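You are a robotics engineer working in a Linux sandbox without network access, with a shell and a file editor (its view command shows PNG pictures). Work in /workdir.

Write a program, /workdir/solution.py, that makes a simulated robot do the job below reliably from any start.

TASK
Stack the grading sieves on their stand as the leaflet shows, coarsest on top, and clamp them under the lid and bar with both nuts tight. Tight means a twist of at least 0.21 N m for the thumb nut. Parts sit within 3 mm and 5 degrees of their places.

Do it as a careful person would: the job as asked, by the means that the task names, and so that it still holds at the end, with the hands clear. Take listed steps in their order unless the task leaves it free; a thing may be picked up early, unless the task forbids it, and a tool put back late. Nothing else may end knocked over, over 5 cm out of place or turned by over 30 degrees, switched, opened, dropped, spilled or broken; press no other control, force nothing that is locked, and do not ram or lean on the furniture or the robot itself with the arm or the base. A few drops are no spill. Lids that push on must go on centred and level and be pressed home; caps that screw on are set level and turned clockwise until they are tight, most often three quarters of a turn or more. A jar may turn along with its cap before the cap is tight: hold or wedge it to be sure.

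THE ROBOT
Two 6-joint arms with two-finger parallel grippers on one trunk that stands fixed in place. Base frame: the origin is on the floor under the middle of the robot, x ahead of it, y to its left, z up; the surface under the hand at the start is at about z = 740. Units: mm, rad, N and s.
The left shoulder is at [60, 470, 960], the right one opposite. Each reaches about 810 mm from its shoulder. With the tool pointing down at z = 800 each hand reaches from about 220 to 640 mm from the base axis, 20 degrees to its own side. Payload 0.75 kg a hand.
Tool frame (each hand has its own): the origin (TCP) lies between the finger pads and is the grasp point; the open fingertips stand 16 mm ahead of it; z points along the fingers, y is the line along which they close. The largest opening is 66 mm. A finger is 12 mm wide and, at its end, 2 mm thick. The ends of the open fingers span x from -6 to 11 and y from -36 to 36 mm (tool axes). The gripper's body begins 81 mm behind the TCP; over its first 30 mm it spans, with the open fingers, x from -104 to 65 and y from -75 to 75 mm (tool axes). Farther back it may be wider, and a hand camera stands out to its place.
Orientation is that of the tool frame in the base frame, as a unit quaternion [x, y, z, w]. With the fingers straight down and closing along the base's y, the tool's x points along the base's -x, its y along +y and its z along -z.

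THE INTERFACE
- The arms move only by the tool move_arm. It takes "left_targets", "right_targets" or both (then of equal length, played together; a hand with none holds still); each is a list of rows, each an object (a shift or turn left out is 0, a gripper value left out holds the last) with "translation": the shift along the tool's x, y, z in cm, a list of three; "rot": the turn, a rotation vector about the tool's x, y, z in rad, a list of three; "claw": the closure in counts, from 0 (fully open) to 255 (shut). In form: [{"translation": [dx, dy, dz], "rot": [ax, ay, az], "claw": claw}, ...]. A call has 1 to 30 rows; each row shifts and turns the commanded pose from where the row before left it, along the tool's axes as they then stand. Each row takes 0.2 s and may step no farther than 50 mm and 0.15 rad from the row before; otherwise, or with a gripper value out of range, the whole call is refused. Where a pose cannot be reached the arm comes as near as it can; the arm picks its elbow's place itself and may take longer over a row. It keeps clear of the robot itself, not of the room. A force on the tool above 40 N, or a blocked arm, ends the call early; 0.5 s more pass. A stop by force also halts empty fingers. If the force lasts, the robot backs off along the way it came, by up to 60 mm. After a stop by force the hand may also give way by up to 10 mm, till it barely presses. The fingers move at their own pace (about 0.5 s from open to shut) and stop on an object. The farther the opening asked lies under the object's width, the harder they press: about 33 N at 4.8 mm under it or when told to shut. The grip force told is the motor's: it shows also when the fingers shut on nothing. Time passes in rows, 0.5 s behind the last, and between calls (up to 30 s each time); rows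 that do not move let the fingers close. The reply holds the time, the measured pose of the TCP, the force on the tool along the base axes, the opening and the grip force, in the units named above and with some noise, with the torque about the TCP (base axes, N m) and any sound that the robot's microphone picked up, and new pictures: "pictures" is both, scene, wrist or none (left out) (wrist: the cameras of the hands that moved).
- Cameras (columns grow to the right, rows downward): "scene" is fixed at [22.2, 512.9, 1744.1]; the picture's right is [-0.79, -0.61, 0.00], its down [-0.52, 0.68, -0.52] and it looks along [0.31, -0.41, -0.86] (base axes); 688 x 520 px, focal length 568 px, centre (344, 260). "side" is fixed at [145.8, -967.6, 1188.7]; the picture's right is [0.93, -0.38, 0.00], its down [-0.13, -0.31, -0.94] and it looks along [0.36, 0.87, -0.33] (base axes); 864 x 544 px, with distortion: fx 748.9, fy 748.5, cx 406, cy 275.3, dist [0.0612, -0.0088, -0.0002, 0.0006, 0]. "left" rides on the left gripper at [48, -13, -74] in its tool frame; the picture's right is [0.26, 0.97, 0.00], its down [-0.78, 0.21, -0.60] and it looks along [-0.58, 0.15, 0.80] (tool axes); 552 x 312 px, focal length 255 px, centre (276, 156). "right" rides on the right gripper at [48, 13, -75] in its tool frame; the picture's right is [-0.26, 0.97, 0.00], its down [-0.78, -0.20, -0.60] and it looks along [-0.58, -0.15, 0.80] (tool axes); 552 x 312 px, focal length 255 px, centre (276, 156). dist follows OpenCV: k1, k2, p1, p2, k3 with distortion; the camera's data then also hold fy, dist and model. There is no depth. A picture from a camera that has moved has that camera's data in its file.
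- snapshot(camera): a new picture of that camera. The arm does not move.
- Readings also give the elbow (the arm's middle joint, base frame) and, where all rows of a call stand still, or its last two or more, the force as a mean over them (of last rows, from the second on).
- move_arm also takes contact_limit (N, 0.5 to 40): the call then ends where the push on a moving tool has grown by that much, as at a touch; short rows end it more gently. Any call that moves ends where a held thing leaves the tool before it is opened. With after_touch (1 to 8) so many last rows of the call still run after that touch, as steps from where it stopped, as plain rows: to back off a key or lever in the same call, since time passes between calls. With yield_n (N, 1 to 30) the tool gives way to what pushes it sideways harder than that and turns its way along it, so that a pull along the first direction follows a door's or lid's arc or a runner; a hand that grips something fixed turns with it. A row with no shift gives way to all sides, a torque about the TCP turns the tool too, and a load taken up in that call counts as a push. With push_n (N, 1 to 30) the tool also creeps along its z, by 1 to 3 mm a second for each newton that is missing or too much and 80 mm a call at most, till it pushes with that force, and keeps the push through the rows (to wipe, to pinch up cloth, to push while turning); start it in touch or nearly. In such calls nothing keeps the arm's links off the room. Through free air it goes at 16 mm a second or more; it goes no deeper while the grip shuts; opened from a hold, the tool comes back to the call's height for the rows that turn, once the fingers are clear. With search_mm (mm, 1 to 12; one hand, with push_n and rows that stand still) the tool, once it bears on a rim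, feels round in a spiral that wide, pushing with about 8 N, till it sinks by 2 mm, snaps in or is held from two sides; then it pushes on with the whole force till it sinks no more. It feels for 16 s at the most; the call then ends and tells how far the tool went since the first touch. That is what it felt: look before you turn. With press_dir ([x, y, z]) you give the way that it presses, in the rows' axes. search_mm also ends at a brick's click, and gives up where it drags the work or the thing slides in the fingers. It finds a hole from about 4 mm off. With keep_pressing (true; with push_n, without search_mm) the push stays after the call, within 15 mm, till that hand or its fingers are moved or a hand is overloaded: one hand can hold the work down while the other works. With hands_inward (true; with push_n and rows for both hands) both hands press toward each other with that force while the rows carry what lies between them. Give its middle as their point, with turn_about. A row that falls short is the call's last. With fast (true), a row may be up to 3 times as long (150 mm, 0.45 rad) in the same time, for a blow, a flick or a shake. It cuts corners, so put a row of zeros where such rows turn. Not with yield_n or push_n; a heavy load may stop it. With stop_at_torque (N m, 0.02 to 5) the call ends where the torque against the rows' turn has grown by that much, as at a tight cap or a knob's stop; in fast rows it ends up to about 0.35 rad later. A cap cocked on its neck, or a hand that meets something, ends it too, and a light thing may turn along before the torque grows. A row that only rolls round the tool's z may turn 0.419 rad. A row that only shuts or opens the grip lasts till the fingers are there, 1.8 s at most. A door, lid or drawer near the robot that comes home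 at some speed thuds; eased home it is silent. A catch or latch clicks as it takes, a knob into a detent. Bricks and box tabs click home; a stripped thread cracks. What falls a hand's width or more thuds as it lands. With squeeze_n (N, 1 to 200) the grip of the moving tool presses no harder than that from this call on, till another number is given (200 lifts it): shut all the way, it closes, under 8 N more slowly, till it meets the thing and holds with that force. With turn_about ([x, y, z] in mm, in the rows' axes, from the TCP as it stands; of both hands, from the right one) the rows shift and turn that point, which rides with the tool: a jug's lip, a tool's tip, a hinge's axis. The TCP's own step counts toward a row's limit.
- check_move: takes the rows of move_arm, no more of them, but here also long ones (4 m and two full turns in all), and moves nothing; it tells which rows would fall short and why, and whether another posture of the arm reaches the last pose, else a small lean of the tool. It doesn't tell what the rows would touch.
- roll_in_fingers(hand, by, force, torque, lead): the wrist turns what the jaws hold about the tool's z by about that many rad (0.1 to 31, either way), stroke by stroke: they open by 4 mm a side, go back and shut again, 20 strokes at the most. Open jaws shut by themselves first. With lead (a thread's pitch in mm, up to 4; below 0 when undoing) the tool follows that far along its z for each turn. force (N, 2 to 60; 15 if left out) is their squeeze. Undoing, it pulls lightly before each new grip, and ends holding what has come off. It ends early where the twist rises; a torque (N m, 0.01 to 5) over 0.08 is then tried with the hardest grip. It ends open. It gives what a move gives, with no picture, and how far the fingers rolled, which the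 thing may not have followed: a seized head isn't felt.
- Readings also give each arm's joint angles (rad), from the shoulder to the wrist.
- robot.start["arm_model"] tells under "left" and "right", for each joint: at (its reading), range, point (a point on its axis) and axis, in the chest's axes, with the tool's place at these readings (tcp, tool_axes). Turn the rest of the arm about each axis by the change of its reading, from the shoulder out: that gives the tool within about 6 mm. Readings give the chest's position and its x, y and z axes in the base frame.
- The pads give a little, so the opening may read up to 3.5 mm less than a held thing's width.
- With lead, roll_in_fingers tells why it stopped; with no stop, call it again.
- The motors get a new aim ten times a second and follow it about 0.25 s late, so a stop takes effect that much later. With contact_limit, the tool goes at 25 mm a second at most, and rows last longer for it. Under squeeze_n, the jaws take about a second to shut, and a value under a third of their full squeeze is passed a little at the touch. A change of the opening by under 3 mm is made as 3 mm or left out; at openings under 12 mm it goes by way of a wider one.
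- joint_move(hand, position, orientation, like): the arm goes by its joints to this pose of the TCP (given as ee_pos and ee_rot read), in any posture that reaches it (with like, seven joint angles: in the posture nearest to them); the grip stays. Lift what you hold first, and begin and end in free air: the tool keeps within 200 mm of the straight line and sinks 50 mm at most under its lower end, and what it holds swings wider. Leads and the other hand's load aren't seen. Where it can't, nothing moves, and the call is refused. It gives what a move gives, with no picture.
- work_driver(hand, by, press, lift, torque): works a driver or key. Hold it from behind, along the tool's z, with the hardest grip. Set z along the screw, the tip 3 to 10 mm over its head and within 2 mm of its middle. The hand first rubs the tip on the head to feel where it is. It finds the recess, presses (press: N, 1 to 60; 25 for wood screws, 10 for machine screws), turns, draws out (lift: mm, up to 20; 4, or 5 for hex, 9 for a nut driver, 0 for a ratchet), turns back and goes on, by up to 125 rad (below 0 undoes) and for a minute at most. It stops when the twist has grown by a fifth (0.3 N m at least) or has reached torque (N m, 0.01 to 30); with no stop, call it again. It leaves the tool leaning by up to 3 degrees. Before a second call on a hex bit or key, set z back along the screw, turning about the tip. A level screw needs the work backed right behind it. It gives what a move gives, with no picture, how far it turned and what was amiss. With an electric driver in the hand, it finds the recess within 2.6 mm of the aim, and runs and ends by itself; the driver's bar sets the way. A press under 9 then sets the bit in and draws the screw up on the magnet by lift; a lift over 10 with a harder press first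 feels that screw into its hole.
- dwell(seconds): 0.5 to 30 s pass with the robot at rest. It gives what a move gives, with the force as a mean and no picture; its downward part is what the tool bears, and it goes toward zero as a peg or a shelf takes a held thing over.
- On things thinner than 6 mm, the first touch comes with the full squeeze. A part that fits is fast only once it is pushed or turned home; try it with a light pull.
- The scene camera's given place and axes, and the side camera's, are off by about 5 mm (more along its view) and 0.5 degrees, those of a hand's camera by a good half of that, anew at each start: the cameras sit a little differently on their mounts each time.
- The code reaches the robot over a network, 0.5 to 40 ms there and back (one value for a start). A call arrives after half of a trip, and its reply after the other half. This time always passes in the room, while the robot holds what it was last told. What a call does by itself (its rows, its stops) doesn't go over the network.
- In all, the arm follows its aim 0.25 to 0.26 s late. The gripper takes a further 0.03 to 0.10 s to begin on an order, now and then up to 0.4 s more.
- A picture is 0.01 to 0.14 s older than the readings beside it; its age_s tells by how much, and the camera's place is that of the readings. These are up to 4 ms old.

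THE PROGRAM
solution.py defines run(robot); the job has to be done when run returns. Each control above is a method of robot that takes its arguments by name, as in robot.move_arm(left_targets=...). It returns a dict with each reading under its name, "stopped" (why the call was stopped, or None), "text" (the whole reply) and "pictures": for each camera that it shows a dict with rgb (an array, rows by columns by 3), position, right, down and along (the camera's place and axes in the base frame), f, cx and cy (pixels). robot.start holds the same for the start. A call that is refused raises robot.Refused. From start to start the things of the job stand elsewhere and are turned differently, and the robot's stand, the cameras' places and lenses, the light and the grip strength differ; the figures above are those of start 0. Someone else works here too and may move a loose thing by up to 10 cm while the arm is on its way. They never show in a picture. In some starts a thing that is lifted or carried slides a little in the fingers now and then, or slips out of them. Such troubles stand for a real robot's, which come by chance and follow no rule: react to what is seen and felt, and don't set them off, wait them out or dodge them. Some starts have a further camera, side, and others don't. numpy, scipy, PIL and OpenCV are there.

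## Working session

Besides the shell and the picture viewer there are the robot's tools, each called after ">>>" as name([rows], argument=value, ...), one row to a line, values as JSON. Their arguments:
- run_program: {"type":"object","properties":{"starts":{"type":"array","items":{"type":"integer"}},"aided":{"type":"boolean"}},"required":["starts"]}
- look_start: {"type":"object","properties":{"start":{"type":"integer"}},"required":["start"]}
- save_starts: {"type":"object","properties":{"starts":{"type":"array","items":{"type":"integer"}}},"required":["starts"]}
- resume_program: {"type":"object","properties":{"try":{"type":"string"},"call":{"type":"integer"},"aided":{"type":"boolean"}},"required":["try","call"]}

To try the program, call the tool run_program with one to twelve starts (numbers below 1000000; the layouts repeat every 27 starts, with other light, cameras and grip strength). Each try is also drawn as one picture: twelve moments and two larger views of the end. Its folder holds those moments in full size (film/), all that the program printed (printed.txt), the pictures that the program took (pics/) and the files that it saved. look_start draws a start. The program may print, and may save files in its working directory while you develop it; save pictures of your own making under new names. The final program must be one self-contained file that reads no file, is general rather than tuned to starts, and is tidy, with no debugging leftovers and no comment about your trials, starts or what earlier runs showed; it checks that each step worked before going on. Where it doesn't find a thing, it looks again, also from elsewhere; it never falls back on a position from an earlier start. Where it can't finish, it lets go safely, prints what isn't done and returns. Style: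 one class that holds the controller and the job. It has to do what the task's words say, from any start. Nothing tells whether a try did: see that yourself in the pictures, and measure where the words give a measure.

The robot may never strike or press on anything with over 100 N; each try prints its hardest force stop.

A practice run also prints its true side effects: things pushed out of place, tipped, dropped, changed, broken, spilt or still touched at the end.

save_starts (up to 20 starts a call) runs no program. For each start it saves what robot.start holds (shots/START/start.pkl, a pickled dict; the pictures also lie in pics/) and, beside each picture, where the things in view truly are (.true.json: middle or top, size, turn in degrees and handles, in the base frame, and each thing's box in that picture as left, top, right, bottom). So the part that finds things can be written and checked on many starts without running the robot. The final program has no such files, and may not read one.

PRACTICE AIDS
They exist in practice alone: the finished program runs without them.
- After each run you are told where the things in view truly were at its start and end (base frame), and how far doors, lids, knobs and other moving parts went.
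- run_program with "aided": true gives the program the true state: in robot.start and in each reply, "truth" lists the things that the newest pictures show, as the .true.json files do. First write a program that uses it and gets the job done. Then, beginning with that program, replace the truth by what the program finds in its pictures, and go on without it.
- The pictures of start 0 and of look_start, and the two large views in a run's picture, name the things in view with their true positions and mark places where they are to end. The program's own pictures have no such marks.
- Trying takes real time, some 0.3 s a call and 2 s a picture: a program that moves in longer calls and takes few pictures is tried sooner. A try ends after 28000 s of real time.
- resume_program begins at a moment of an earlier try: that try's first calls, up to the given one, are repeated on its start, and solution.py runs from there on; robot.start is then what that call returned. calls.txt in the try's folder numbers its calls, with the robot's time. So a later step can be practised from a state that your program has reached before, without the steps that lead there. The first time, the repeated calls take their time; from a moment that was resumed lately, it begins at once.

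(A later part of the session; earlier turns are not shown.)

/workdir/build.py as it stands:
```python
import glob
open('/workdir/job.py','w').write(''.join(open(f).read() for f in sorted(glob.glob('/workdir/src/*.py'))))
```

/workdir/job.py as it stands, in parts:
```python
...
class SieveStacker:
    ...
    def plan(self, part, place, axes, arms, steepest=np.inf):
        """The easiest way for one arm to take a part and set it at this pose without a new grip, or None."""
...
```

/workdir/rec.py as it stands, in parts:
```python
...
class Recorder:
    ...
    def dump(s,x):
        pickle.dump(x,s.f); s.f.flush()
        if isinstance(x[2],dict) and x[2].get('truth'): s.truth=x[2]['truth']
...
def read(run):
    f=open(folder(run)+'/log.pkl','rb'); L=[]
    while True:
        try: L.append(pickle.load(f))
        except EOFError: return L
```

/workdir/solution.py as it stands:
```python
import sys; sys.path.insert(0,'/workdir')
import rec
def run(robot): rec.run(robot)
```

```bash
cd /workdir; python build.py; cp solution_033.py solution.py; grep -n '!!\|STOPPED\|SOUND' runs/034_start194/trace.txt | grep -v 'torque\|twist' | cut -c1-200; k=$(grep -n 'take first nut' runs/034_start194/trace.txt | head -1 | cut -d: -f1); sed -n "$k,+125p" runs/034_start194/trace.txt | cut -c1-165
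```

```text
123: 141  279.8    STOPPED stopped in row 7 (left hand): the arm was blocked; the commanded pose is now the measured one
140: 157  305.9    STOPPED stopped in row 15 (left hand): the arm was blocked; the commanded pose is now the measured one
771: 670 1169.9     STOPPED stopped in row 2 (left hand): it sank and bears again, or is held from two sides; the commanded pose is now the measured one
797: 692 1198.7     SOUND heard: thud
809: 703 1210.8    !! grasp RuntimeError('the fingers missed the first nut')
824: 711 1226.8     !! take RuntimeError('the first nut was not at its place')
936: 796 1328.0   !! mount RuntimeError('the first nut does not stay in its seat')
986: 812 1358.9    !! take RuntimeError('the first nut lies otherwise than it seemed')
 648 1138.0   take first nut plan(left lean 0 strain 4.7)
 649 1139.6    set_fingers left 55.00 -> 55.00
 650 1145.4    travel left [338.6 437.4 840.8] miss [ 0.7 -0.6 -1.4]
 651 1146.1    sight first nut [343.9 425.5 743.7] d[-0.3 -0.4  3.7] t0.0 y30.0 m0.88 s0.88 err[2.9 2.5 2.7] T10/-170.0
 651 1146.1    sight first nut [344.4 425.3 745.3] d[-0.4  0.6  4.5] t4.8 y30.4 m0.92 s0.92 err[2.7 2.4 4.2] T10/-170.0
 653 1148.7    sight first nut [343.  424.9 742.9] d[-0.9 -0.7  2.9] t0.0 y30.0 m0.78 s0.78 err[2.  1.9 1.9] T10/-170.0
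 653 1148.7    sight first nut [344.4 424.2 743.8] d[ 0.4 -1.3  0.1] t7.3 y30.2 m0.91 s0.91 err[2.4 1.4 2.7] T10/-170.0
 653 1148.7    grasp first nut plan(left lean 0 strain 4.7) 45
 656 1151.3     settle True 3 miss [-0.9  0.8 -1.6] [-0.1 -0.8  0.1] F [ 7.  -2.6 -4.3]
 657 1152.4     settle True 0 miss [0.9 0.2 0.4] [ 0.   0.1 -0. ] F [2.  0.3 3.9]
 659 1154.3     set_fingers left 0 -> 30.90
 661 1156.6      sight first nut [344.6 423.5 787.8] d[-0.9 -0.4 -0.7] t6.8 y30.5 m0.89 s0.67 err[2.6 1.7 0.7] T8/-169.0
 661 1156.6     held [ 1.3  0.2 23.3] [-0.5  1.   0. ] w 30.9
 661 1156.6   bring first nut
 662 1161.9    travel left [ 370.9  153.1 1016.7] miss [0.4 0.1 0.5]
 663 1162.7     sight first nut [371.6 153.5 993.1] d[-0.  -0.   0.3] t0.3 y-122.4 m0.70 s0.48 err[6.7 3.5 1.1] T2/38.0
 663 1162.7     sight first nut [371.7 154.1 993.7] d[0.  0.5 0.9] t1.1 y-122.4 m0.80 s0.55 err[6.7 3.9 1.7] T2/38.0
 663 1162.7    held [ 1.3  0.2 23. ] [-0.4  1.   0. ] w 30.9
 665 1166.2   checkpoint bring real 2026
 665 1166.2   slip_on first nut
 666 1166.9     sight first nut [430.5  92.4 973.4] d[ 0.   0.  -0.1] t0.3 y-122.5 m0.85 s0.60 err[5.6 3.4 0.4] T1/38.0
 666 1166.9     sight first nut [430.5  92.6 973.4] d[-0.   0.3 -0.1] t1.5 y-122.5 m0.92 s0.64 err[5.5 3.4 0.4] T1/38.0
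 666 1166.9    held [ 1.3  0.2 23. ] [-0.3  1.1  0. ] w 30.9
 667 1167.8    settle True 1 miss [-0.4  0.7  1.3] [-0.4  0.   0. ] F [ 15.6 -15.1   4.6]
 669 1169.9     sight first nut [431.9  94.  969.2] d[-0.  -0.  -0.1] t0.8 y-122.3 m0.84 s0.59 err[5.8 4.  0.2] T2/38.0
 669 1169.9     sight first nut [431.9  94.3 969.3] d[-0.   0.3 -0. ] t1.0 y-122.3 m0.92 s0.64 err[5.8 4.1 0.3] T2/38.0
 669 1169.9    held [ 1.3  0.2 23.1] [-0.3  1.2  0. ] w 30.9
 669 1169.9    misfit first nut 0.6 [-0.1  0.1  0. ] [0.4 0.6 0.4]
 670 1169.9     STOPPED stopped in row 2 (left hand): it sank and bears again, or is held from two sides; the commanded pose is now the measured one
 671 1175.4    feel 2.5 [-2.8 -6.   3.2] F [-2.4  2.  -1.8]
 672 1176.1     sight first nut NONE
 672 1176.1     sight first nut [426.1  83.2 959.2] d[-2.8 -3.9 -2.5] t1.9 y-123.1 m0.41 s0.28 err[ 1.  -2.6 -4.8] T43/22.0
 672 1176.1    held [-3.5 -0.1 25.7] [0.2 0.3 0. ] w 30.4
 672 1176.1    misfit first nut 1.8 [-0.   0.3  0. ] [ -5.3 -10.2   1.3]
 678 1182.5    settle True 4 miss [ 0.2 -0.5 -1.6] [-0.5 -0.6 -0.1] F [ 5.  -4.6 -0.6]
 680 1184.8     sight first nut NONE
 680 1184.8     sight first nut NONE
 680 1184.8     sight first nut NONE
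 680 1184.8    held [-3.5 -0.1 25.7] [0.2 0.3 0. ] w 30.4
 680 1184.8    misfit first nut -3.1 [-0.1  0.1  0. ] [-1.2  1.  -3.3]
 682 1187.5     sight first nut NONE
 682 1187.5     sight first nut [434.2  98.5 959.8] d[ 3.6  4.2 -6. ] t32.2 y-121.8 m0.47 s0.31 err[  3.8  -1.1 -12.4] T44/22.0
 682 1187.5    held [ 2.   0.6 31.8] [ 0.3 32.4  0.1] w 30.2
 682 1187.5    misfit first nut 9.9 [-0.6 -0.8  0. ] [2.8 5.1 1.9]
 687 1194.1    settle True 3 miss [ 0.2 -0.2 -0.7] [ 0.4  0.1 -0. ] F [-1.5  1.3  0.2]
 689 1196.6     sight first nut [434.   94.  961.1] d[ 0.1 -0.1 -0. ] t0.4 y-122.4 m0.53 s0.33 err[ 1.  -5.  -8.9] T13/29.0
 689 1196.6     sight first nut [432.1  92.3 960.1] d[-1.9 -1.8 -1. ] t1.8 y-122.4 m0.59 s0.32 err[-0.7 -6.7 -9.9] T13/29.0
 689 1196.6    held [ 1.9  0.7 31.8] [ 0.3 32.3  0.1] w 30.2
 689 1196.6    misfit first nut -7.7 [-0.1 -0.   0. ] [ 2.6  0.7 -7.8]
 691 1198.7     sight first nut [434.5  92.8 961.2] d[ 0.  -0.  -0.1] t0.5 y-122.5 m0.52 s0.32 err[ 0.4 -6.1 -8.8] T12/29.0
 691 1198.7     sight first nut [434.2  92.  960.8] d[-0.2 -0.9 -0.5] t0.9 y-122.5 m0.52 s0.32 err[ 0.2 -6.9 -9.2] T12/29.0
 691 1198.7    held [ 2.   0.7 31.8] [ 0.3 32.3  0.1] w 30.2
 691 1198.7    misfit first nut 3.5 [-0.1  0.   0. ] [ 3.1 -0.5  3.3]
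 691 1198.7   let_go 
 692 1198.7     SOUND heard: thud
 692 1200.0    set_fingers left 55.00 -> 55.20
 693 1201.8    settle True 0 miss [-0.5  0.3 -0.6] [-0.1  0.2 -0.5] F [ 0.2  0.  -4.5]
 694 1202.5   sight first nut NONE
 694 1202.5   sight first nut [431.4  92.2 965. ] d[-3.1 -0.7  3.8] t7.1 y-122.4 m0.40 s0.40 err[ 47.2 138.8  13.9] T0/-90.0
 694 1202.5   misfit first nut 8.9 [0.8 0.7 0. ] [ 0.  -1.2  7.1]
 694 1202.5   centre first nut plan(left lean 0 strain 4.7)
 694 1202.5   misfit first nut 8.9 [0.8 0.7 0. ] [ 0.  -1.2  7.1]
 694 1202.5   grasp first nut plan(left lean 0 strain 4.7) 15.00
 700 1207.6    settle False 6 miss [-2.6 -4.3 -2.1] [ 4.1 -1.9 -0.4] F [-12.6  10.5  -5.6]
 701 1208.9    settle True 0 miss [-0.8 -0.9  0.2] [-0.2  0.2 -0.2] F [ 0.7 -1.5  4.3]
 703 1210.8    set_fingers left 0 -> 0.00
 703 1210.8    !! grasp RuntimeError('the fingers missed the first nut')
 703 1210.8  recover 
 704 1211.9   set_fingers left 25.00 -> 25.00
 705 1213.5   settle True 0 miss [0.  1.2 0.6] [-0.1  0.1 -0.1] F [-13.3  11.7  -6.4]
 705 1213.5  mount first nut
 705 1213.5   shift first nut left
 705 1213.5    take first nut plan(left lean 10 strain 0.5)
 706 1220.0     set_fingers left 55.00 -> 55.00
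 707 1222.0     travel left [ 437.2  115.2 1058.9] miss [-0.  -0.2  2.6]
 708 1222.8     sight first nut NONE
 708 1222.8     sight first nut NONE
 708 1222.8     find first nut
 709 1224.2      set_fingers left 66 -> 65.90
 710 1226.1      travel left [ 410.5  112.9 1027.6] miss [0.  0.6 2.4]
 711 1226.8      locate first nut [431.4  92.2 965. ] -> True
 711 1226.8     !! take RuntimeError('the first nut was not at its place')
 711 1226.8  recover 
 712 1232.1   set_fingers left 66 -> 65.90
 712 1232.1  mount first nut
 712 1232.1   see_support first nut plan(left lean -10 strain 1.9)
 713 1233.1    set_fingers left 66 -> 65.90
 714 1235.5    travel left [ 368.7   76.3 1028.8] miss [1.  1.1 1.2]
 715 1236.2    sight lid [411.9  25.1 914.6] d[0.8 0.1 0.7] t0.1 y72.3 m0.58 s0.57 err[4.9 2.1 0.1] T0/120.0
 715 1236.2    best_sight bar [408.6  24.9 941.5] d[-1.9  0.  -0. ] t0.0 y72.3 m0.53 s0.29 err[2.6 2.9 0.5] T0/-108.0
 716 1241.7    travel left [ 432.5   94.8 1016.9] miss [0.2 0.  2.1]
 717 1242.5    see_tip first nut
 717 1242.5     best_sight stud [432.5  92.4 951.5] d[ 0.2 -1.  -0. ] t0.0 y-0.0 m0.69 s0.69
 717 1242.5   take first nut plan(left lean -10 strain 1.9)
 718 1243.8    set_fingers left 55.00 -> 55.00
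 719 1247.1    travel left [479.3 154.  835.3] miss [-0.5 -2.4  2.3]
 720 1247.9    sight first nut [474.7 136.7 739.6] d[-0.2 -0.2 -0.4] t0.0 y75.0 m0.85 s0.85 err[ 3.7  1.7 -0.4] T180/-86.0
 720 1247.9    sight first nut [476.1 136.8 737.4] d[ 1.2 -0.  -2.1] t7.4 y75.0 m0.91 s0.91 err[ 4.1  2.1 -2.7] T180/-86.0
 722 1250.5    sight first nut [474.2 136.5 737.7] d[-0.5 -0.2 -2.3] t0.1 y75.0 m0.80 s0.80 err[ 3.2  1.5 -2.3] T180/-86.0
 722 1250.5    sight first nut [474.3 135.3 736.4] d[-0.3 -1.4 -3.3] t6.3 y74.9 m0.91 s0.91 err[ 3.2  1.1 -3.7] T180/-86.0
 722 1250.5    grasp first nut plan(left lean -10 strain 1.9) 45
 724 1252.3     settle True 2 miss [ 0.4 -1.  -0. ] [-1.6 -0.2 -0.1] F [11.8 -7.3 -5. ]
 727 1254.9     settle True 2 miss [-0.6  0.1  0.9] [-0.1 -0.2  0.2] F [-6.8  4.6  2.3]
 729 1256.8     set_fingers left 0 -> 31.00
 731 1259.3      sight first nut [475.6 137.7 773.6] d[-0.2  1.5 -5.6] t5.8 y75.0 m0.76 s0.53 err[ 3.5  2.5 -8.5] T180/-86.0
 731 1259.3     held [-4.2  0.8 25.3] [ 0.1 -9.8 -0.2] w 31.0
 731 1259.3   bring first nut
 732 1263.3    travel left [ 373.4  153.1 1018.8] miss [ 0.1 -0.9  1.4]
 733 1264.0     sight first nut [372.9 152.9 994.2] d[ 0.1 -0.6  0.2] t0.3 y72.5 m0.50 s0.36 err[ 4.9  2.9 -6.8] T174/-89.0
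 733 1264.0     sight first nut [372.4 151.5 997. ] d[-0.4 -2.1  3. ] t1.6 y72.5 m0.80 s0.59 err[ 4.5  1.6 -4. ] T174/-89.0
 733 1264.0    held [-1.6  0.6 22.7] [-1.  -8.3 -0.3] w 31.0
 735 1267.8   checkpoint bring real 2256
 735 1267.8   slip_on first nut
 736 1268.6     sight first nut [432.5  91.9 969.2] d[0. 0. 0.] t0.4 y72.3 m0.56 s0.41 err[ 4.5  1.9 -5.8] T173/-89.0
 736 1268.6     sight first nut [432.6  92.  968.9] d[ 0.1  0.1 -0.3] t0.7 y72.3 m0.60 s0.43 err[ 4.6  2.  -6.1] T173/-89.0
 736 1268.6    held [-1.6  0.5 22.7] [-1.  -8.2 -0.3] w 31.0
 737 1269.5    settle True 1 miss [-0.2 -0.1  0.7] [ 0.1 -0.2 -0.2] F [ 12.9 -11.3   2.5]
 739 1271.6     sight first nut [432.2  92.3 962.2] d[ 0.1  0.  -0.1] t0.2 y72.2 m0.62 s0.45 err[ 4.2  1.4 -4.8] T173/-89.0
 739 1271.6     sight first nut [432.3  92.7 961.8] d[ 0.1  0.4 -0.5] t0.4 y72.2 m0.68 s0.49 err[ 4.3  1.6 -5.2] T173/-89.0
 739 1271.6    held [-1.7  0.5 22.7] [-1.1 -8.2 -0.3] w 31.0
 739 1271.6    misfit first nut -7.3 [0. 0. 0.] [-0.1  0.6 -7.4]
 741 1273.5     sight first nut [432.3  92.4 959.1] d[ 0.  0. -0.] t0.5 y72.1 m0.56 s0.41 err[ 4.3  1.4 -5.9] T173/-89.0
 741 1273.5     sight first nut [432.5  94.1 957. ] d[ 0.2  1.8 -2.2] t2.9 y72.1 m0.63 s0.44 err[ 4.3  2.8 -8. ] T173/-89.0
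 741 1273.5    held [-1.7  0.4 22.8] [-1.1 -8.2 -0.3] w 31.0
 741 1273.5    misfit first nut 0.7 [-0.   0.1  0. ] [0.  0.6 0.5]
 741 1273.5   let_go 
```

```bash
cd /workdir; cat > t71.py <<'E'
"stud views: error of (top - studs) against the truth, per view index"
import glob,re,numpy as np
np.set_printoptions(precision=2,suppress=True)
R={0:[],1:[],2:[]}; Y={0:[],1:[],2:[]}
for f in sorted(glob.glob('runs/034_*/trace.txt')):
    T=open(f).read().split('\n'); idx=[k for k,l in enumerate(T) if 'best_sight studs' in l]; out=[]
    for j,k in enumerate(idx):
        b=T[k]; a=[l for l in T[k-3:k] if 'sight' in l and 'err' in l][-1]
        if 'NONE' in b: out.append('NONE'); continue
        g=lambda l,p:np.array(re.search(p+r'\[(.*?)\]',l)[1].split(),float)
        e=(g(a,'err')-g(b,'err'))[:2]; y=float(re.search(r' y(\S+)',b)[1]); ty=float(b.split('/')[-1]); s=float(re.search(r' s(0\.\d+|1\.00)',b)[1])
        u=np.array([np.cos(np.radians(ty)),np.sin(np.radians(ty))]); e=np.array([e@u,e@[-u[1],u[0]]]); dy=(y-ty+90)%180-90
        R[j%3].append(np.r_[e,s]); out.append('%s(%.1f %.1f y%.1f s%.2f)'%('\n   ' if j%3==0 else '',*e,dy,s))
    print(f.split('/')[1],*out)
for k,v in R.items(): v=np.array(v); print(k,len(v),'rms',np.sqrt((v[:,:2]**2).mean(0)),'share',v[:,2].mean(),v[:,2].min())
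E
python t71.py
```

```text
034_start194 
   (-1.2 0.1 y0.6 s1.00) (-1.7 -0.1 y0.6 s0.87) (-1.3 0.3 y0.5 s0.94) 
   (-0.7 -0.1 y0.6 s0.88) (-0.8 -0.1 y0.6 s0.80) (-0.3 -0.2 y0.6 s0.96) 
   (-0.6 -0.1 y0.5 s0.93) (-0.8 -0.2 y0.6 s0.80) (0.1 -0.4 y0.5 s0.95)
034_start201 
   (-2.1 0.1 y0.7 s0.85) (-1.7 -0.2 y0.7 s0.92) (-1.7 0.4 y0.6 s0.76) 
   (0.5 -0.4 y0.7 s0.85) (0.6 -0.2 y0.6 s0.82) (0.5 -0.4 y0.6 s0.85) 
   (0.5 -0.5 y0.6 s0.89) (0.5 -0.4 y0.8 s0.87) (0.7 -0.4 y0.5 s0.89)
034_start216 
   (1.8 -0.6 y0.0 s0.96) (1.5 -0.8 y0.1 s0.88) (2.1 -1.0 y0.1 s0.93) 
   (0.4 -0.4 y0.1 s0.87) (0.4 -0.5 y0.2 s0.86) (0.3 -0.4 y0.2 s0.92) 
   (0.2 -0.3 y0.1 s0.89) (0.4 -0.5 y0.1 s0.86) (0.1 -0.2 y0.1 s0.88)
034_start218 
   (0.8 -0.7 y0.0 s0.98) (1.2 -0.3 y0.1 s0.88) (1.3 -0.9 y-0.3 s0.96) 
   (-0.6 -0.4 y-0.1 s0.90) (-0.4 -0.5 y0.0 s0.84) (-0.7 -0.4 y0.0 s0.95) 
   (-0.6 -0.6 y-0.1 s0.93) (-0.7 -0.6 y0.0 s0.85) (-0.7 -0.4 y0.0 s0.93)
034_start220 
   (1.2 -0.7 y1.3 s0.86) (1.3 -0.5 y1.6 s0.80) (0.5 -0.9 y1.2 s0.90) 
   (0.2 -0.7 y1.3 s0.79) (0.5 -0.6 y1.4 s0.82) (-0.3 -0.5 y1.2 s0.93) 
   (0.0 -0.1 y1.4 s0.82) (-0.1 -0.3 y1.6 s0.80) (0.2 -0.1 y1.3 s0.92) 
   (0.0 -0.3 y1.3 s0.82) (-0.1 -0.4 y1.4 s0.80) (0.0 -0.1 y1.2 s0.94)
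034_start221 
   (-1.8 1.0 y-0.2 s0.99) (-1.4 0.8 y0.0 s0.91) (-1.8 1.3 y-0.3 s0.88) 
   (0.7 0.4 y0.0 s0.95) (0.5 0.4 y0.0 s0.92) (0.3 0.3 y-0.2 s0.96) 
   (0.5 0.5 y-0.1 s0.88) (0.6 0.4 y-0.1 s0.89) (0.4 0.2 y-0.2 s0.93)
034_start222 
   (2.6 -0.6 y-0.3 s0.90) (2.5 -0.5 y-0.3 s0.93) (2.5 -0.7 y-0.4 s0.86) 
   (0.6 0.4 y-0.4 s0.93) (0.6 0.4 y-0.3 s0.90) (0.3 0.4 y-0.3 s0.95) 
   (0.8 0.3 y-0.3 s0.95) (0.7 0.4 y-0.3 s0.86) (0.3 0.3 y-0.4 s0.89)
034_start223 
   (0.7 -0.0 y-0.2 s0.98) (0.7 0.1 y-0.1 s0.89) (0.6 -0.1 y-0.3 s0.96) 
   (-0.8 0.5 y-0.2 s0.95) (-0.6 0.3 y0.0 s0.85) (-0.8 0.9 y-0.4 s0.99) 
   (-1.0 0.7 y-0.1 s0.95) (-0.9 0.4 y-0.1 s0.85) (-0.8 1.0 y-0.2 s0.88) 
   (-1.2 0.6 y-0.2 s0.90) (-1.0 0.3 y-0.1 s0.76) (-0.8 0.9 y-0.3 s0.89)
034_start225 
   (1.1 0.6 y0.3 s0.74) (1.4 0.3 y0.5 s0.63) (1.0 0.5 y0.2 s0.76) 
   (-1.7 0.5 y0.2 s0.76) (-1.5 0.2 y0.4 s0.79) (-1.4 0.7 y0.3 s0.71) 
   (-1.5 0.3 y0.4 s0.81) (-1.1 -0.2 y0.4 s0.85) (-0.4 0.6 y0.4 s0.70) 
   (-1.5 0.3 y0.4 s0.79) (-1.1 -0.2 y0.3 s0.79) (-0.4 0.6 y0.3 s0.70) 
   (-1.0 0.4 y0.3 s0.79) (-1.4 -0.1 y0.5 s0.85) (-0.8 0.3 y0.3 s0.76)
034_start226 
   (1.4 -0.6 y0.2 s0.98) (1.4 -0.5 y0.2 s0.95) (1.8 -0.9 y0.2 s0.88) 
   (-0.8 0.4 y0.3 s0.96) (-0.5 0.2 y0.2 s0.96) (-0.7 0.6 y0.4 s0.86) 
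   (-0.6 0.4 y0.3 s0.95) (-0.5 0.3 y0.3 s0.93) (-0.6 0.6 y0.4 s0.88)
034_start229 
   (1.5 0.5 y0.5 s0.98) (1.9 0.9 y0.7 s0.96) (2.1 0.4 y0.6 s0.99) 
   (0.1 0.6 y0.5 s0.96) (0.4 0.6 y0.5 s0.85) (0.2 0.7 y0.6 s0.88) 
   (-0.0 0.6 y0.6 s0.95) (0.6 0.5 y0.4 s0.89) (0.1 0.7 y0.6 s0.86)
034_start231 
   (-0.7 0.1 y0.3 s0.94) (-0.9 -0.3 y0.4 s0.91) (-0.8 0.7 y0.1 s0.98) 
   (0.9 0.1 y0.1 s0.79) (0.6 0.2 y0.2 s0.92) (1.0 0.1 y0.0 s0.86) 
   (0.7 0.2 y0.2 s0.83) (0.5 0.2 y0.3 s0.89) (0.9 0.0 y0.1 s0.84)
0 40 rms [1.07 0.47] share 0.8957499999999999 0.74
1 40 rms [1.04 0.41] share 0.8600000000000001 0.63
2 40 rms [1.01 0.6 ] share 0.8865000000000001 0.7
```

```bash
cd /workdir; k=$(grep -n '^ 741 1273.5   let_go' runs/034_start194/trace.txt | head -1 | cut -d: -f1); sed -n "$k,+190p" runs/034_start194/trace.txt | grep -v 'settle\|set_fingers\|travel' | cut -c1-150
```

```text
 741 1273.5   let_go 
 744 1277.5   sight first nut [433.3  92.  948.1] d[  1.   -0.5 -11. ] t0.0 y72.1 m0.74 s0.74 err[ 4.3 -0.  -2.9] T180/-91.0
 744 1277.5   sight first nut [433.4  91.  946.6] d[  1.1  -1.3 -12.5] t8.0 y71.9 m0.91 s0.91 err[ 4.4  0.1 -4.5] T180/-91.0
 744 1277.5   misfit first nut -9.9 [-0.1  1.   0. ] [  1.1  -0.7 -12. ]
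 744 1277.5   centre first nut plan(left lean -10 strain 1.9)
 744 1277.5   misfit first nut -9.9 [-0.1  1.   0. ] [  1.1  -0.7 -12. ]
 744 1277.5   grasp first nut plan(left lean -10 strain 1.9) 15.00
 753 1286.0     sight first nut [433.6  92.6 958.5] d[-0.2  1.9 -1.2] t4.6 y72.0 m0.63 s0.45 err[ 4.4  1.2 -5.5] T179/-91.0
 753 1286.0    held [-2.4  0.8 19.6] [ -0.2 -13.3   0.3] w 31.2
 753 1286.0   slip_on first nut
 754 1286.9     sight first nut [433.5  92.7 958.6] d[-0.   0.   0.1] t4.6 y72.0 m0.59 s0.41 err[ 4.3  1.3 -6.4] T179/-91.0
 754 1286.9     sight first nut [433.8  92.8 958.2] d[ 0.2  0.2 -0.3] t4.8 y72.1 m0.68 s0.47 err[ 4.4  1.4 -6.8] T179/-91.0
 754 1286.9    held [-2.4  0.9 19.5] [ -0.2 -13.3   0.3] w 31.2
 759 1291.5     sight first nut [433.8  92.4 963.4] d[-0.1  0.2  0. ] t0.3 y72.5 m0.50 s0.36 err[ 3.7  2.4 -6.6] T176/-91.0
 759 1291.5     sight first nut [433.7  92.8 962.7] d[-0.1  0.6 -0.7] t0.9 y72.5 m0.57 s0.42 err[ 3.8  2.7 -7.3] T176/-91.0
 759 1291.5    held [-3.1  1.2 20.1] [ -0.8 -14.3   0.3] w 31.2
 759 1291.5    misfit first nut -6.7 [ 0.  -0.1  0. ] [ 1.4  1.  -6.9]
 761 1294.0     sight first nut [432.6  93.  956. ] d[-0.1  0.1  0.1] t0.1 y72.2 m0.48 s0.35 err[ 3.7  2.  -6. ] T177/-91.0
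 761 1294.0     sight first nut [432.7  92.2 955.3] d[-0.  -0.7 -0.6] t6.8 y72.2 m0.58 s0.41 err[ 4.   2.1 -6.8] T177/-91.0
 761 1294.0    held [-2.6  1.  20.8] [-1.1 -7.6  0.2] w 31.2
 761 1294.0    misfit first nut -1.5 [0.4 0.9 0. ] [ 0.4  0.4 -3.3]
 761 1294.0   let_go 
 764 1297.6   sight first nut [433.1  93.1 947.3] d[ 0.  -0.2 -7.9] t0.0 y72.2 m0.93 s0.93 err[ 4.1  1.1 -3.7] T180/-91.0
 764 1297.6   sight first nut [432.9  93.1 946.1] d[ 0.2  0.9 -9.2] t1.6 y72.2 m0.94 s0.94 err[ 4.   1.3 -4.9] T180/-91.0
 764 1297.6   misfit first nut -11.3 [0. 0. 0.] [  0.8   1.4 -11.3]
 764 1297.6   centre first nut plan(left lean -10 strain 1.9)
 764 1297.6   misfit first nut -11.3 [0. 0. 0.] [  0.8   1.4 -11.3]
 764 1297.6   grasp first nut plan(left lean -10 strain 1.9) 15.00
 773 1305.8     sight first nut [432.6  90.8 958.6] d[-1.1 -2.7 -0.1] t10.7 y72.1 m0.49 s0.39 err[ 3.9  0.2 -3.6] T180/-91.0
 773 1305.8    held [ 0.2  0.2 20.3] [0.8 0.8 0. ] w 30.9
 773 1305.8   slip_on first nut
 774 1306.6     sight first nut [432.2  90.4 958.6] d[-0. -0.  0.] t10.8 y72.1 m0.49 s0.38 err[ 3.6 -0.1 -3.5] T180/-91.0
 774 1306.6     sight first nut [432.2  89.8 959.6] d[ 0.  -0.6  1.1] t11.2 y72.1 m0.53 s0.41 err[ 3.5 -0.6 -2.5] T180/-91.0
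 774 1306.6    held [ 0.2  0.2 20.3] [0.8 0.8 0. ] w 30.9
 780 1311.9     sight first nut [432.3  91.  961.4] d[-0. -0.  0.] t0.1 y72.2 m0.45 s0.35 err[ 4.3  1.  -3.6] T169/-91.0
 780 1311.9     sight first nut [431.8  90.1 962.3] d[-0.5 -1.   1. ] t1.7 y72.2 m0.57 s0.44 err[ 3.9  0.3 -2.7] T169/-91.0
 780 1311.9    held [ 1.3  0.4 19.2] [0.4 2.5 0. ] w 30.9
 780 1311.9    misfit first nut -6.8 [0.1 0.3 0. ] [-0.5 -1.7 -7.2]
 782 1314.2     sight first nut [432.2  90.7 957.7] d[ 0.   0.  -0.1] t0.2 y72.6 m0.45 s0.35 err[ 3.2 -0.3 -2.3] T167/-90.0
 782 1314.2     sight first nut [432.5  91.5 957. ] d[ 0.3  0.8 -0.7] t1.6 y72.6 m0.48 s0.38 err[ 3.4  0.3 -3. ] T167/-90.0
 782 1314.2    held [ 1.3  0.4 19.3] [0.4 2.4 0. ] w 30.9
 782 1314.2    misfit first nut -0.9 [-0. -0.  0.] [-0.1 -1.1 -0.9]
 782 1314.2   let_go 
 785 1317.8   sight first nut [432.4  92.4 946.6] d[  0.3   1.7 -11.1] t0.0 y72.6 m0.76 s0.76 err[ 4.4  0.4 -4.4] T180/-92.0
 785 1317.8   sight first nut [432.5  92.1 946.1] d[  0.3   1.4 -11.5] t3.1 y72.6 m0.78 s0.78 err[ 4.4  0.6 -4.9] T180/-92.0
 785 1317.8   misfit first nut -12.0 [0. 0. 0.] [  0.1   0.6 -12. ]
 785 1317.8   centre first nut plan(left lean -10 strain 1.9)
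 785 1317.8   misfit first nut -12.0 [0. 0. 0.] [  0.1   0.6 -12. ]
 785 1317.8   grasp first nut plan(left lean -10 strain 1.9) 15.00
 796 1328.0     sight first nut [432.9  90.7 961.7] d[-1.  -1.4  1.1] t8.7 y72.6 m0.53 s0.40 err[ 4.3  0.8 -3.4] T180/-93.0
 796 1328.0    held [ 1.2  0.5 17.6] [-0.1 -1.  -0.1] w 31.0
 796 1328.0   !! mount RuntimeError('the first nut does not stay in its seat')
 796 1328.0  recover 
 797 1329.7   set_aside 
 797 1329.7    set_down [432. 196. 748.]
 799 1335.0      sight first nut [434.4 196.8 797.4] d[0.  0.2 0. ] t0.2 y30.2 m0.48 s0.36 err[ 2.4  1.8 -3.6] T171/-135.0
 799 1335.0      sight first nut [433.8 196.  797.9] d[-0.6 -0.6  0.5] t2.7 y30.2 m0.61 s0.47 err[ 2.   1.4 -3.1] T171/-135.0
 799 1335.0     held [ 2.   0.3 17. ] [ 1.4  1.5 -0.1] w 31.0
 801 1337.6     let_go 
 804 1341.3     sight first nut [434.7 196.2 743.8] d[ 2.9 -1.  -4.2] t0.0 y29.8 m0.77 s0.77 err[ 1.7  1.2 -4.2] T180/-136.0
 804 1341.3     sight first nut [432.7 193.8 746.9] d[ 1.  -3.4  0.2] t13.4 y29.3 m0.69 s0.69 err[ 1.   0.1 -1.3] T180/-136.0
 804 1341.3  mount first nut
 804 1341.3   see_support first nut plan(left lean 10 strain 0.6)
 807 1348.2    sight lid [412.3  25.3 914.4] d[ 0.4  1.9 -0.2] t0.1 y72.3 m0.58 s0.56 err[ 5.3  2.3 -0.1] T0/120.0
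 807 1348.2    best_sight bar [409.2  25.1 941.3] d[-1.7  0.  -0. ] t0.0 y72.6 m0.63 s0.34 err[3.2 3.1 0.3] T0/-108.0
 809 1351.2    see_tip first nut
 809 1351.2     best_sight stud [430.7  94.7 951.3] d[-1.7  1.  -0.1] t0.1 y-0.0 m0.73 s0.73
 809 1351.2   take first nut plan(left lean 10 strain 0.6)
 812 1358.9    sight first nut [439.5 200.2 747. ] d[ 4.8  4.  -1. ] t0.0 y-135.2 m0.68 s0.68 err[ 6.5  5.2 -1. ] T180/-136.0
 812 1358.9    sight first nut [439.9 200.5 746. ] d[5.2 4.3 2.2] t12.1 y-135.4 m0.67 s0.67 err[ 5.8  4.2 -2.2] T180/-136.0
 812 1358.9    sight first nut [440.8 203.4 750.3] d[ 6.1  2.7 -2.7] t15.3 y-3.0 m0.62 s0.62 err[6.8 6.5 2. ] T180/-136.0
 812 1358.9    sight first nut [436.2 202.7 749.4] d[ 4.8  3.3 -3.6] t23.6 y4.4 m0.58 s0.58 err[6.1 6.3 0.7] T180/-136.0
 812 1358.9    sight first nut [433.2 201.7 752.7] d[ 3.1  5.5 -0.3] t42.5 y0.3 m0.66 s0.66 err[5.6 6.2 2.6] T180/-136.0
 812 1358.9    sight first nut [438.5 198.7 749. ] d[ 7.1  5.7 -3.9] t16.3 y-0.2 m0.74 s0.74 err[6.7 5.5 0.7] T180/-136.0
 812 1358.9    sight first nut [438.7 195.9 750.5] d[ 4.1  4.3 -2.5] t28.5 y-4.7 m0.70 s0.70 err[7.  4.5 1.5] T180/-136.0
 812 1358.9    sight first nut [442.8 198.4 749.7] d[ 4.9  5.4 -3.2] t23.7 y2.8 m0.69 s0.69 err[7.4 5.6 1. ] T180/-136.0
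 812 1358.9    sight first nut [442.4 201.3 749.8] d[ 3.1  5.1 -3.1] t17.0 y1.5 m0.61 s0.61 err[7.3 5.1 1.5] T180/-136.0
 812 1358.9    sight first nut [442.3 202.1 750.3] d[ 4.4  2.7 -2.6] t15.2 y-1.6 m0.62 s0.62 err[7.6 5.8 2. ] T180/-136.0
 812 1358.9    sight first nut NONE
 812 1358.9    sight first nut [439.1 212.5 768.2] d[8.4 9.4 5.2] t117.5 y32.0 m0.54 s0.54 err[ 7.9 10.6  8.5] T180/-136.0
 812 1358.9    sight first nut [433.2 203.5 755.9] d[ 5.5  3.3 -7.1] t51.6 y22.1 m0.62 s0.62 err[6.3 7.  4.9] T180/-136.0
 812 1358.9    sight first nut [430.2 199.  757.7] d[ 3.6  2.8 -5.3] t66.8 y7.3 m0.62 s0.62 err[4.3 5.9 4.8] T180/-136.0
 812 1358.9    sight first nut [431.  190.8 761.4] d[ 3.3 -1.4 -1.6] t90.5 y-43.8 m0.62 s0.62 err[3.5 1.7 5.3] T180/-136.0
 812 1358.9    sight first nut [431.  190.6 761.2] d[ 0.4  1.4 -1.8] t90.1 y-42.5 m0.65 s0.65 err[3.4 1.6 5.2] T180/-136.0
 812 1358.9    sight first nut NONE
 812 1358.9    sight first nut [443.3 194.4 757.4] d[ 4.6  5.2 -5.6] t57.3 y3.4 m0.62 s0.62 err[8.2 5.8 5.7] T180/-136.0
 812 1358.9    sight first nut NONE
 812 1358.9    sight first nut [450.5 206.  766.5] d[7.8 9.8 3.5] t109.5 y-171.6 m0.53 s0.53 err[10.3  8.7  7.8] T180/-136.0
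 812 1358.9    sight first nut [447.4 207.5 762.4] d[ 5.8  7.3 -0.6] t99.4 y-65.7 m0.54 s0.54 err[8.4 7.4 5.1] T180/-136.0
 812 1358.9    sight first nut NONE
 812 1358.9    sight first nut [439.2 200.  767.8] d[4.6 3.8 3.8] t178.6 y-0.0 m0.92 s0.92 err[6.2 4.8 3.8] T180/-136.0
 812 1358.9    !! take RuntimeError('the first nut lies otherwise than it seemed')
 812 1358.9  recover 
 813 1361.8  mount first nut
 813 1361.8   shift first nut left
 813 1361.8    take first nut plan(left lean 138 strain 18.3)
 817 1402.1     sight first nut [438.4 199.5 746.4] d[-0.8 -0.2 -1.6] t0.0 y90.3 m0.77 s0.77 err[ 5.4  4.5 -1.6] T180/-136.0
 817 1402.1     sight first nut [438.1 199.4 767.4] d[-1.1 -0.6 -0.4] t179.1 y-127.5 m0.94 s0.94 err[5.  4.3 3.4] T180/-136.0
 819 1404.8     sight first nut [437.1 198.6 744.8] d[-0.9 -0.7 -3.2] t0.1 y55.5 m0.69 s0.69 err[ 4.1  3.5 -3.2] T180/-136.0
 819 1404.8     sight first nut [437.2 198.5 766.5] d[-0.9 -0.9 -0.9] t179.3 y-127.5 m0.91 s0.91 err[4.1 3.5 2.5] T180/-136.0
 819 1404.8     grasp first nut plan(left lean 138 strain 18.3) 45
 825 1411.2       sight first nut [436.1 198.3 807.8] d[-0.9 -1.2 -1.2] t178.1 y-127.4 m0.92 s0.65 err[4.  2.6 0.8] T180/-135.0
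 825 1411.2      held [ 7.4 -0.   4. ] [  0.9 137.1  -1.1] w 30.7
 825 1411.2    set_down [546. 352. 763.]
 827 1418.1      sight first nut [546.2 352.1 811.3] d[0.1 0.  0.3] t90.7 y-94.5 m0.97 s0.66 err[ 3.2 -0.9 -2.8] T91/-173.0
 827 1418.1      sight first nut [546.1 352.4 811.5] d[0.  0.2 0.4] t92.5 y-91.6 m0.98 s0.66 err[ 3.2 -0.6 -2.8] T91/-173.0
 827 1418.1     held [ 7.2 -0.1  3.8] [  0.9 137.4  -1.1] w 30.7
 829 1420.9     let_go 
 832 1424.4     sight first nut [554.2 360.6 749.2] d[ 5.6 -0.8  1.2] t0.1 y89.4 m0.42 s0.42 err[ 3.2  1.6 -6.8] T90/179.0
 832 1424.4     sight first nut [553.7 350.9 762.5] d[ 5.1 -0.5  0.8] t92.6 y-80.5 m0.90 s0.90 err[ 2.9 -0.1 -1.9] T90/179.0
 832 1424.4   checkpoint shift real 2619
 832 1424.4   shift first nut left
 832 1424.4    take first nut plan(left lean -42 strain 11.0)
 836 1438.7     sight first nut NONE
 836 1438.7     sight first nut [554.9 356.5 761.4] d[ 1.2  5.6 -1. ] t88.3 y-108.3 m0.86 s0.86 err[ 4.   5.5 -2.3] T90/179.0
 838 1441.3     sight first nut [556.7 366.5 746.1] d[ 1.6  0.  -1.9] t0.0 y-91.5 m0.40 s0.40 err[ 5.7  7.5 -9.9] T90/179.0
 838 1441.3     sight first nut [555.3 356.7 761.6] d[0.4 0.2 0.2] t89.3 y-127.5 m0.92 s0.92 err[ 4.4  5.7 -2.3] T90/179.0
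 838 1441.3     grasp first nut plan(left lean -42 strain 11.0) 45
 845 1448.3       sight first nut [554.8 356.5 801.6] d[ 0.1 -2.4 -2. ] t85.7 y-91.1 m0.86 s0.57 err[ 3.9  3.5 -3.8] T89/178.0
 845 1448.3      held [-10.    0.3  18.7] [ -0.6 -39.7  -0.2] w 30.2
 845 1448.3    set_down [528. 358. 748.]
 848 1456.9      sight first nut [527.5 357.9 797.2] d[-0.1 -0.2  0.2] t0.2 y74.7 m0.56 s0.36 err[ 3.5  1.8 -1.8] T4/-77.0
 848 1456.9      sight first nut [527.7 359.1 799.2] d[0.2 1.1 2.3] t3.9 y74.7 m0.83 s0.56 err[3.6 2.6 0.2] T4/-77.0
 848 1456.9     held [-9.4  0.4 16.2] [ -0.7 -43.5  -0.2] w 30.2
 850 1459.6     let_go 
 853 1463.0     sight first nut [530.7 358.1 749.1] d[1.6 0.8 1.1] t0.0 y74.9 m0.93 s0.93 err[3.7 3.1 1.1] T0/-77.0
 853 1463.0     sight first nut [530.9 358.5 749. ] d[1.7 1.2 1.4] t2.7 y74.9 m0.92 s0.92 err[3.7 3.2 1. ] T0/-77.0
 853 1463.0   checkpoint shift real 2676
 853 1463.0   see_support first nut plan(left lean 10 strain 0.6)
 856 1471.3    sight lid [412.   25.2 913.6] d[ 2.  -1.5 -0.8] t0.0 y72.3 m0.57 s0.54 err[ 5.   2.2 -0.9] T0/120.0
 856 1471.3    best_sight bar [408.9  24.9 940.6] d[-1.7 -0.1 -0. ] t0.0 y72.4 m0.62 s0.35 err[ 2.9  2.9 -0.4] T0/-108.0
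 858 1474.5    see_tip first nut
 858 1474.5     best_sight stud [433.4  95.9 950.6] d[1.  2.3 0. ] t0.0 y0.0 m0.64 s0.64
 858 1474.5   take first nut plan(left lean 10 strain 0.6)
 862 1484.0    sight first nut [529.3 354.8 749.2] d[-1.4 -3.3  1.2] t0.0 y74.9 m0.93 s0.93 err[ 2.4 -0.2  1.2] T0/-77.0
 862 1484.0    sight first nut [529.1 354.2 749.6] d[-1.6 -3.8  0.4] t2.3 y74.9 m0.91 s0.91 err[ 2.3 -0.5  1.6] T0/-77.0
 864 1486.3    sight first nut [530.1 355.5 748.1] d[0.8 0.7 0.1] t0.0 y74.9 m0.89 s0.89 err[3.1 0.5 0.1] T0/-77.0
 864 1486.3    sight first nut [529.9 354.8 748.7] d[ 0.5  0.  -0.5] t2.3 y74.9 m0.90 s0.90 err[3.  0.1 0.7] T0/-77.0
 864 1486.3    grasp first nut plan(left lean 10 strain 0.6) 45
```

```bash
cd /workdir; cat > t72.py <<'E'
"nut probes: true offset from the stud (along the tool's x, y) at each probe, and what followed"
import sys,re,glob,os,numpy as np,rec
from scipy.spatial.transform import Rotation as Ro
import pickle
OUT=[]
for d in sorted(glob.glob('runs/03[0124]_*')):
    run=os.path.basename(d); lines=open(d+'/trace.txt').read().split('\n'); L=rec.read(run); on=False
    for k,l in enumerate(lines):
        if re.search(r'slip_on \w+ nut',l):
            on=True; ev=[]; n0=int(l.split()[0]); arm=re.findall(r'plan\((\w+)',[x for x in lines[:k] if 'plan(' in x][-1])[0]
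            tip=[x for x in lines[:k] if 'best_sight stud ' in x][-1]
        elif on and 'misfit' in l:
            n=int(l.split()[0]); T=[t for r in L[:n+1] if isinstance(r[2],dict) for t in r[2].get('truth',[])]; r=L[n][2]
            tcp=np.array(r[arm+'_ee_pos']); tool=Ro.from_quat(r[arm+'_ee_rot']).as_matrix()
            nuts=[t for t in r.get('truth',[]) if t['name']=='thumb nut']
            if not nuts: continue
            b=min(nuts,key=lambda t:np.linalg.norm(t['centre']-tcp)); s=[t for t in T if t['name']=='sieve stand'][-1]
            y=np.radians(s['yaw']); e=min((np.array(b['centre'])-s['centre']-j*72*np.array([np.cos(y),np.sin(y),0]) for j in(1,-1)),key=np.linalg.norm)*[1,1,0]
            held=[x for x in lines[:k] if ' held ' in x][-1]; hz=np.array(re.search(r'\[(.*?)\]',held)[1].split(),float)
            ev.append((float(e@tool[:,0]),float(e@tool[:,1]),b.get('tilt',0),b['centre'][2],hz[0],hz[2]))
        elif on and ' feel ' in l: ev.append('F')
        elif on and ('let_go' in l or '!!' in l):
            on=False; OUT.append((run,n0,arm,ev,'NONE' in tip))
            if 'F' in ev or len(ev)>2: print(run,n0,arm,'notip' if 'NONE' in tip else '',*[x if x=='F' else '(%.1f %.1f t%d z%d h%.0f/%.0f)'%x for x in ev],'!!' if '!!' in l else '',flush=True)
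    del L
pickle.dump(OUT,open('v/probes.pkl','wb'))
E=np.array([o[3][0] for o in OUT if o[3] and o[3][0]!='F']); print(len(OUT),E.mean(0).round(2),E.std(0).round(2))
E
export OMP_NUM_THREADS=1; python t72.py
```

```text
030_start134 419 left  (0.7 1.2 t2 z975 h-1/21) F (-0.1 0.6 t0 z966 h-1/21) 
030_start134 535 right  (-0.5 0.7 t1 z975 h1/21) F (0.4 -0.4 t0 z966 h1/21) 
030_start136 496 right notip (-2.2 0.0 t0 z976 h2/22) F (-0.1 -0.3 t0 z966 h3/21) 
031_start138 512 left  (-2.3 2.9 t2 z977 h2/22) F (0.1 0.2 t0 z966 h1/22) 
031_start140 620 right  (0.9 0.1 t2 z974 h2/21) F (-0.9 0.1 t0 z966 h0/23) 
031_start142 788 left  (4.0 -2.6 t1 z977 h-2/23) F (6.9 -2.5 t21 z975 h-3/22) (4.6 -4.7 t16 z976 h-4/22) F (6.7 -12.5 t15 z970 h-4/21) (4.5 -0.5 t7 z976 h-5/21) F (2.5 0.2 t8 z975 h-5/22) !!
031_start142 843 left  (2.5 0.8 t3 z977 h0/19) F (0.6 0.3 t0 z966 h1/19) 
031_start146 617 left  (0.7 -2.6 t1 z977 h1/21) F (0.2 0.3 t0 z966 h2/21) 
031_start148 580 right  (1.0 0.1 t2 z974 h-1/20) F (-0.0 -0.9 t0 z966 h1/16) 
032_start155 520 right  (1.2 1.1 t2 z977 h-2/20) F (0.5 0.7 t0 z966 h-2/20) 
032_start157 609 left  (-1.7 -1.2 t6 z977 h3/17) F (0.3 -0.1 t0 z966 h2/20) 
032_start169 787 left  (-0.7 0.4 t0 z975 h-3/21) F (0.2 -0.1 t0 z966 h-3/20) 
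032_start171 462 left  (1.8 -2.3 t2 z976 h0/21) F (0.1 -0.9 t0 z966 h1/21) 
032_start174 714 left  (1.2 -0.7 t2 z973 h0/20) F (-0.1 -0.1 t0 z966 h-0/19) 
034_start194 665 left notip (-3.0 -1.9 t2 z977 h1/23) F (-6.9 -0.6 t43 z972 h-4/26) (4.0 -4.0 t45 z979 h-4/26) (3.1 -3.5 t44 z979 h2/32) (6.8 -0.8 t13 z978 h2/32) (7.2 -0.0 t12 z978 h2/32) 
034_start218 635 right  (0.4 -1.3 t1 z976 h-0/20) F (0.1 0.1 t0 z966 h-0/21) 
034_start220 489 right  (1.1 -0.1 t1 z975 h0/23) F (-0.5 0.9 t0 z966 h1/22) 
034_start222 613 left  (0.3 0.6 t2 z975 h1/20) F (0.4 0.6 t0 z966 h2/18) 
034_start223 793 left  (-0.2 1.3 t3 z976 h-0/20) F (-0.4 0.3 t0 z966 h-0/20) 
034_start223 895 left  (0.4 0.3 t3 z971 h0/20) F (-0.4 0.0 t0 z966 h0/20) 
034_start225 601 left  (-0.4 -1.2 t4 z976 h-0/21) F (0.0 -0.3 t0 z966 h-0/22) 
034_start229 476 right notip (-0.3 0.8 t2 z975 h2/23) F (0.6 -0.3 t0 z966 h2/23) 
99 [  0.3  -0.    6.8 970.2   0.2  20.9] [ 0.9  0.8 29.4  3.5  1.4  1.6]
```

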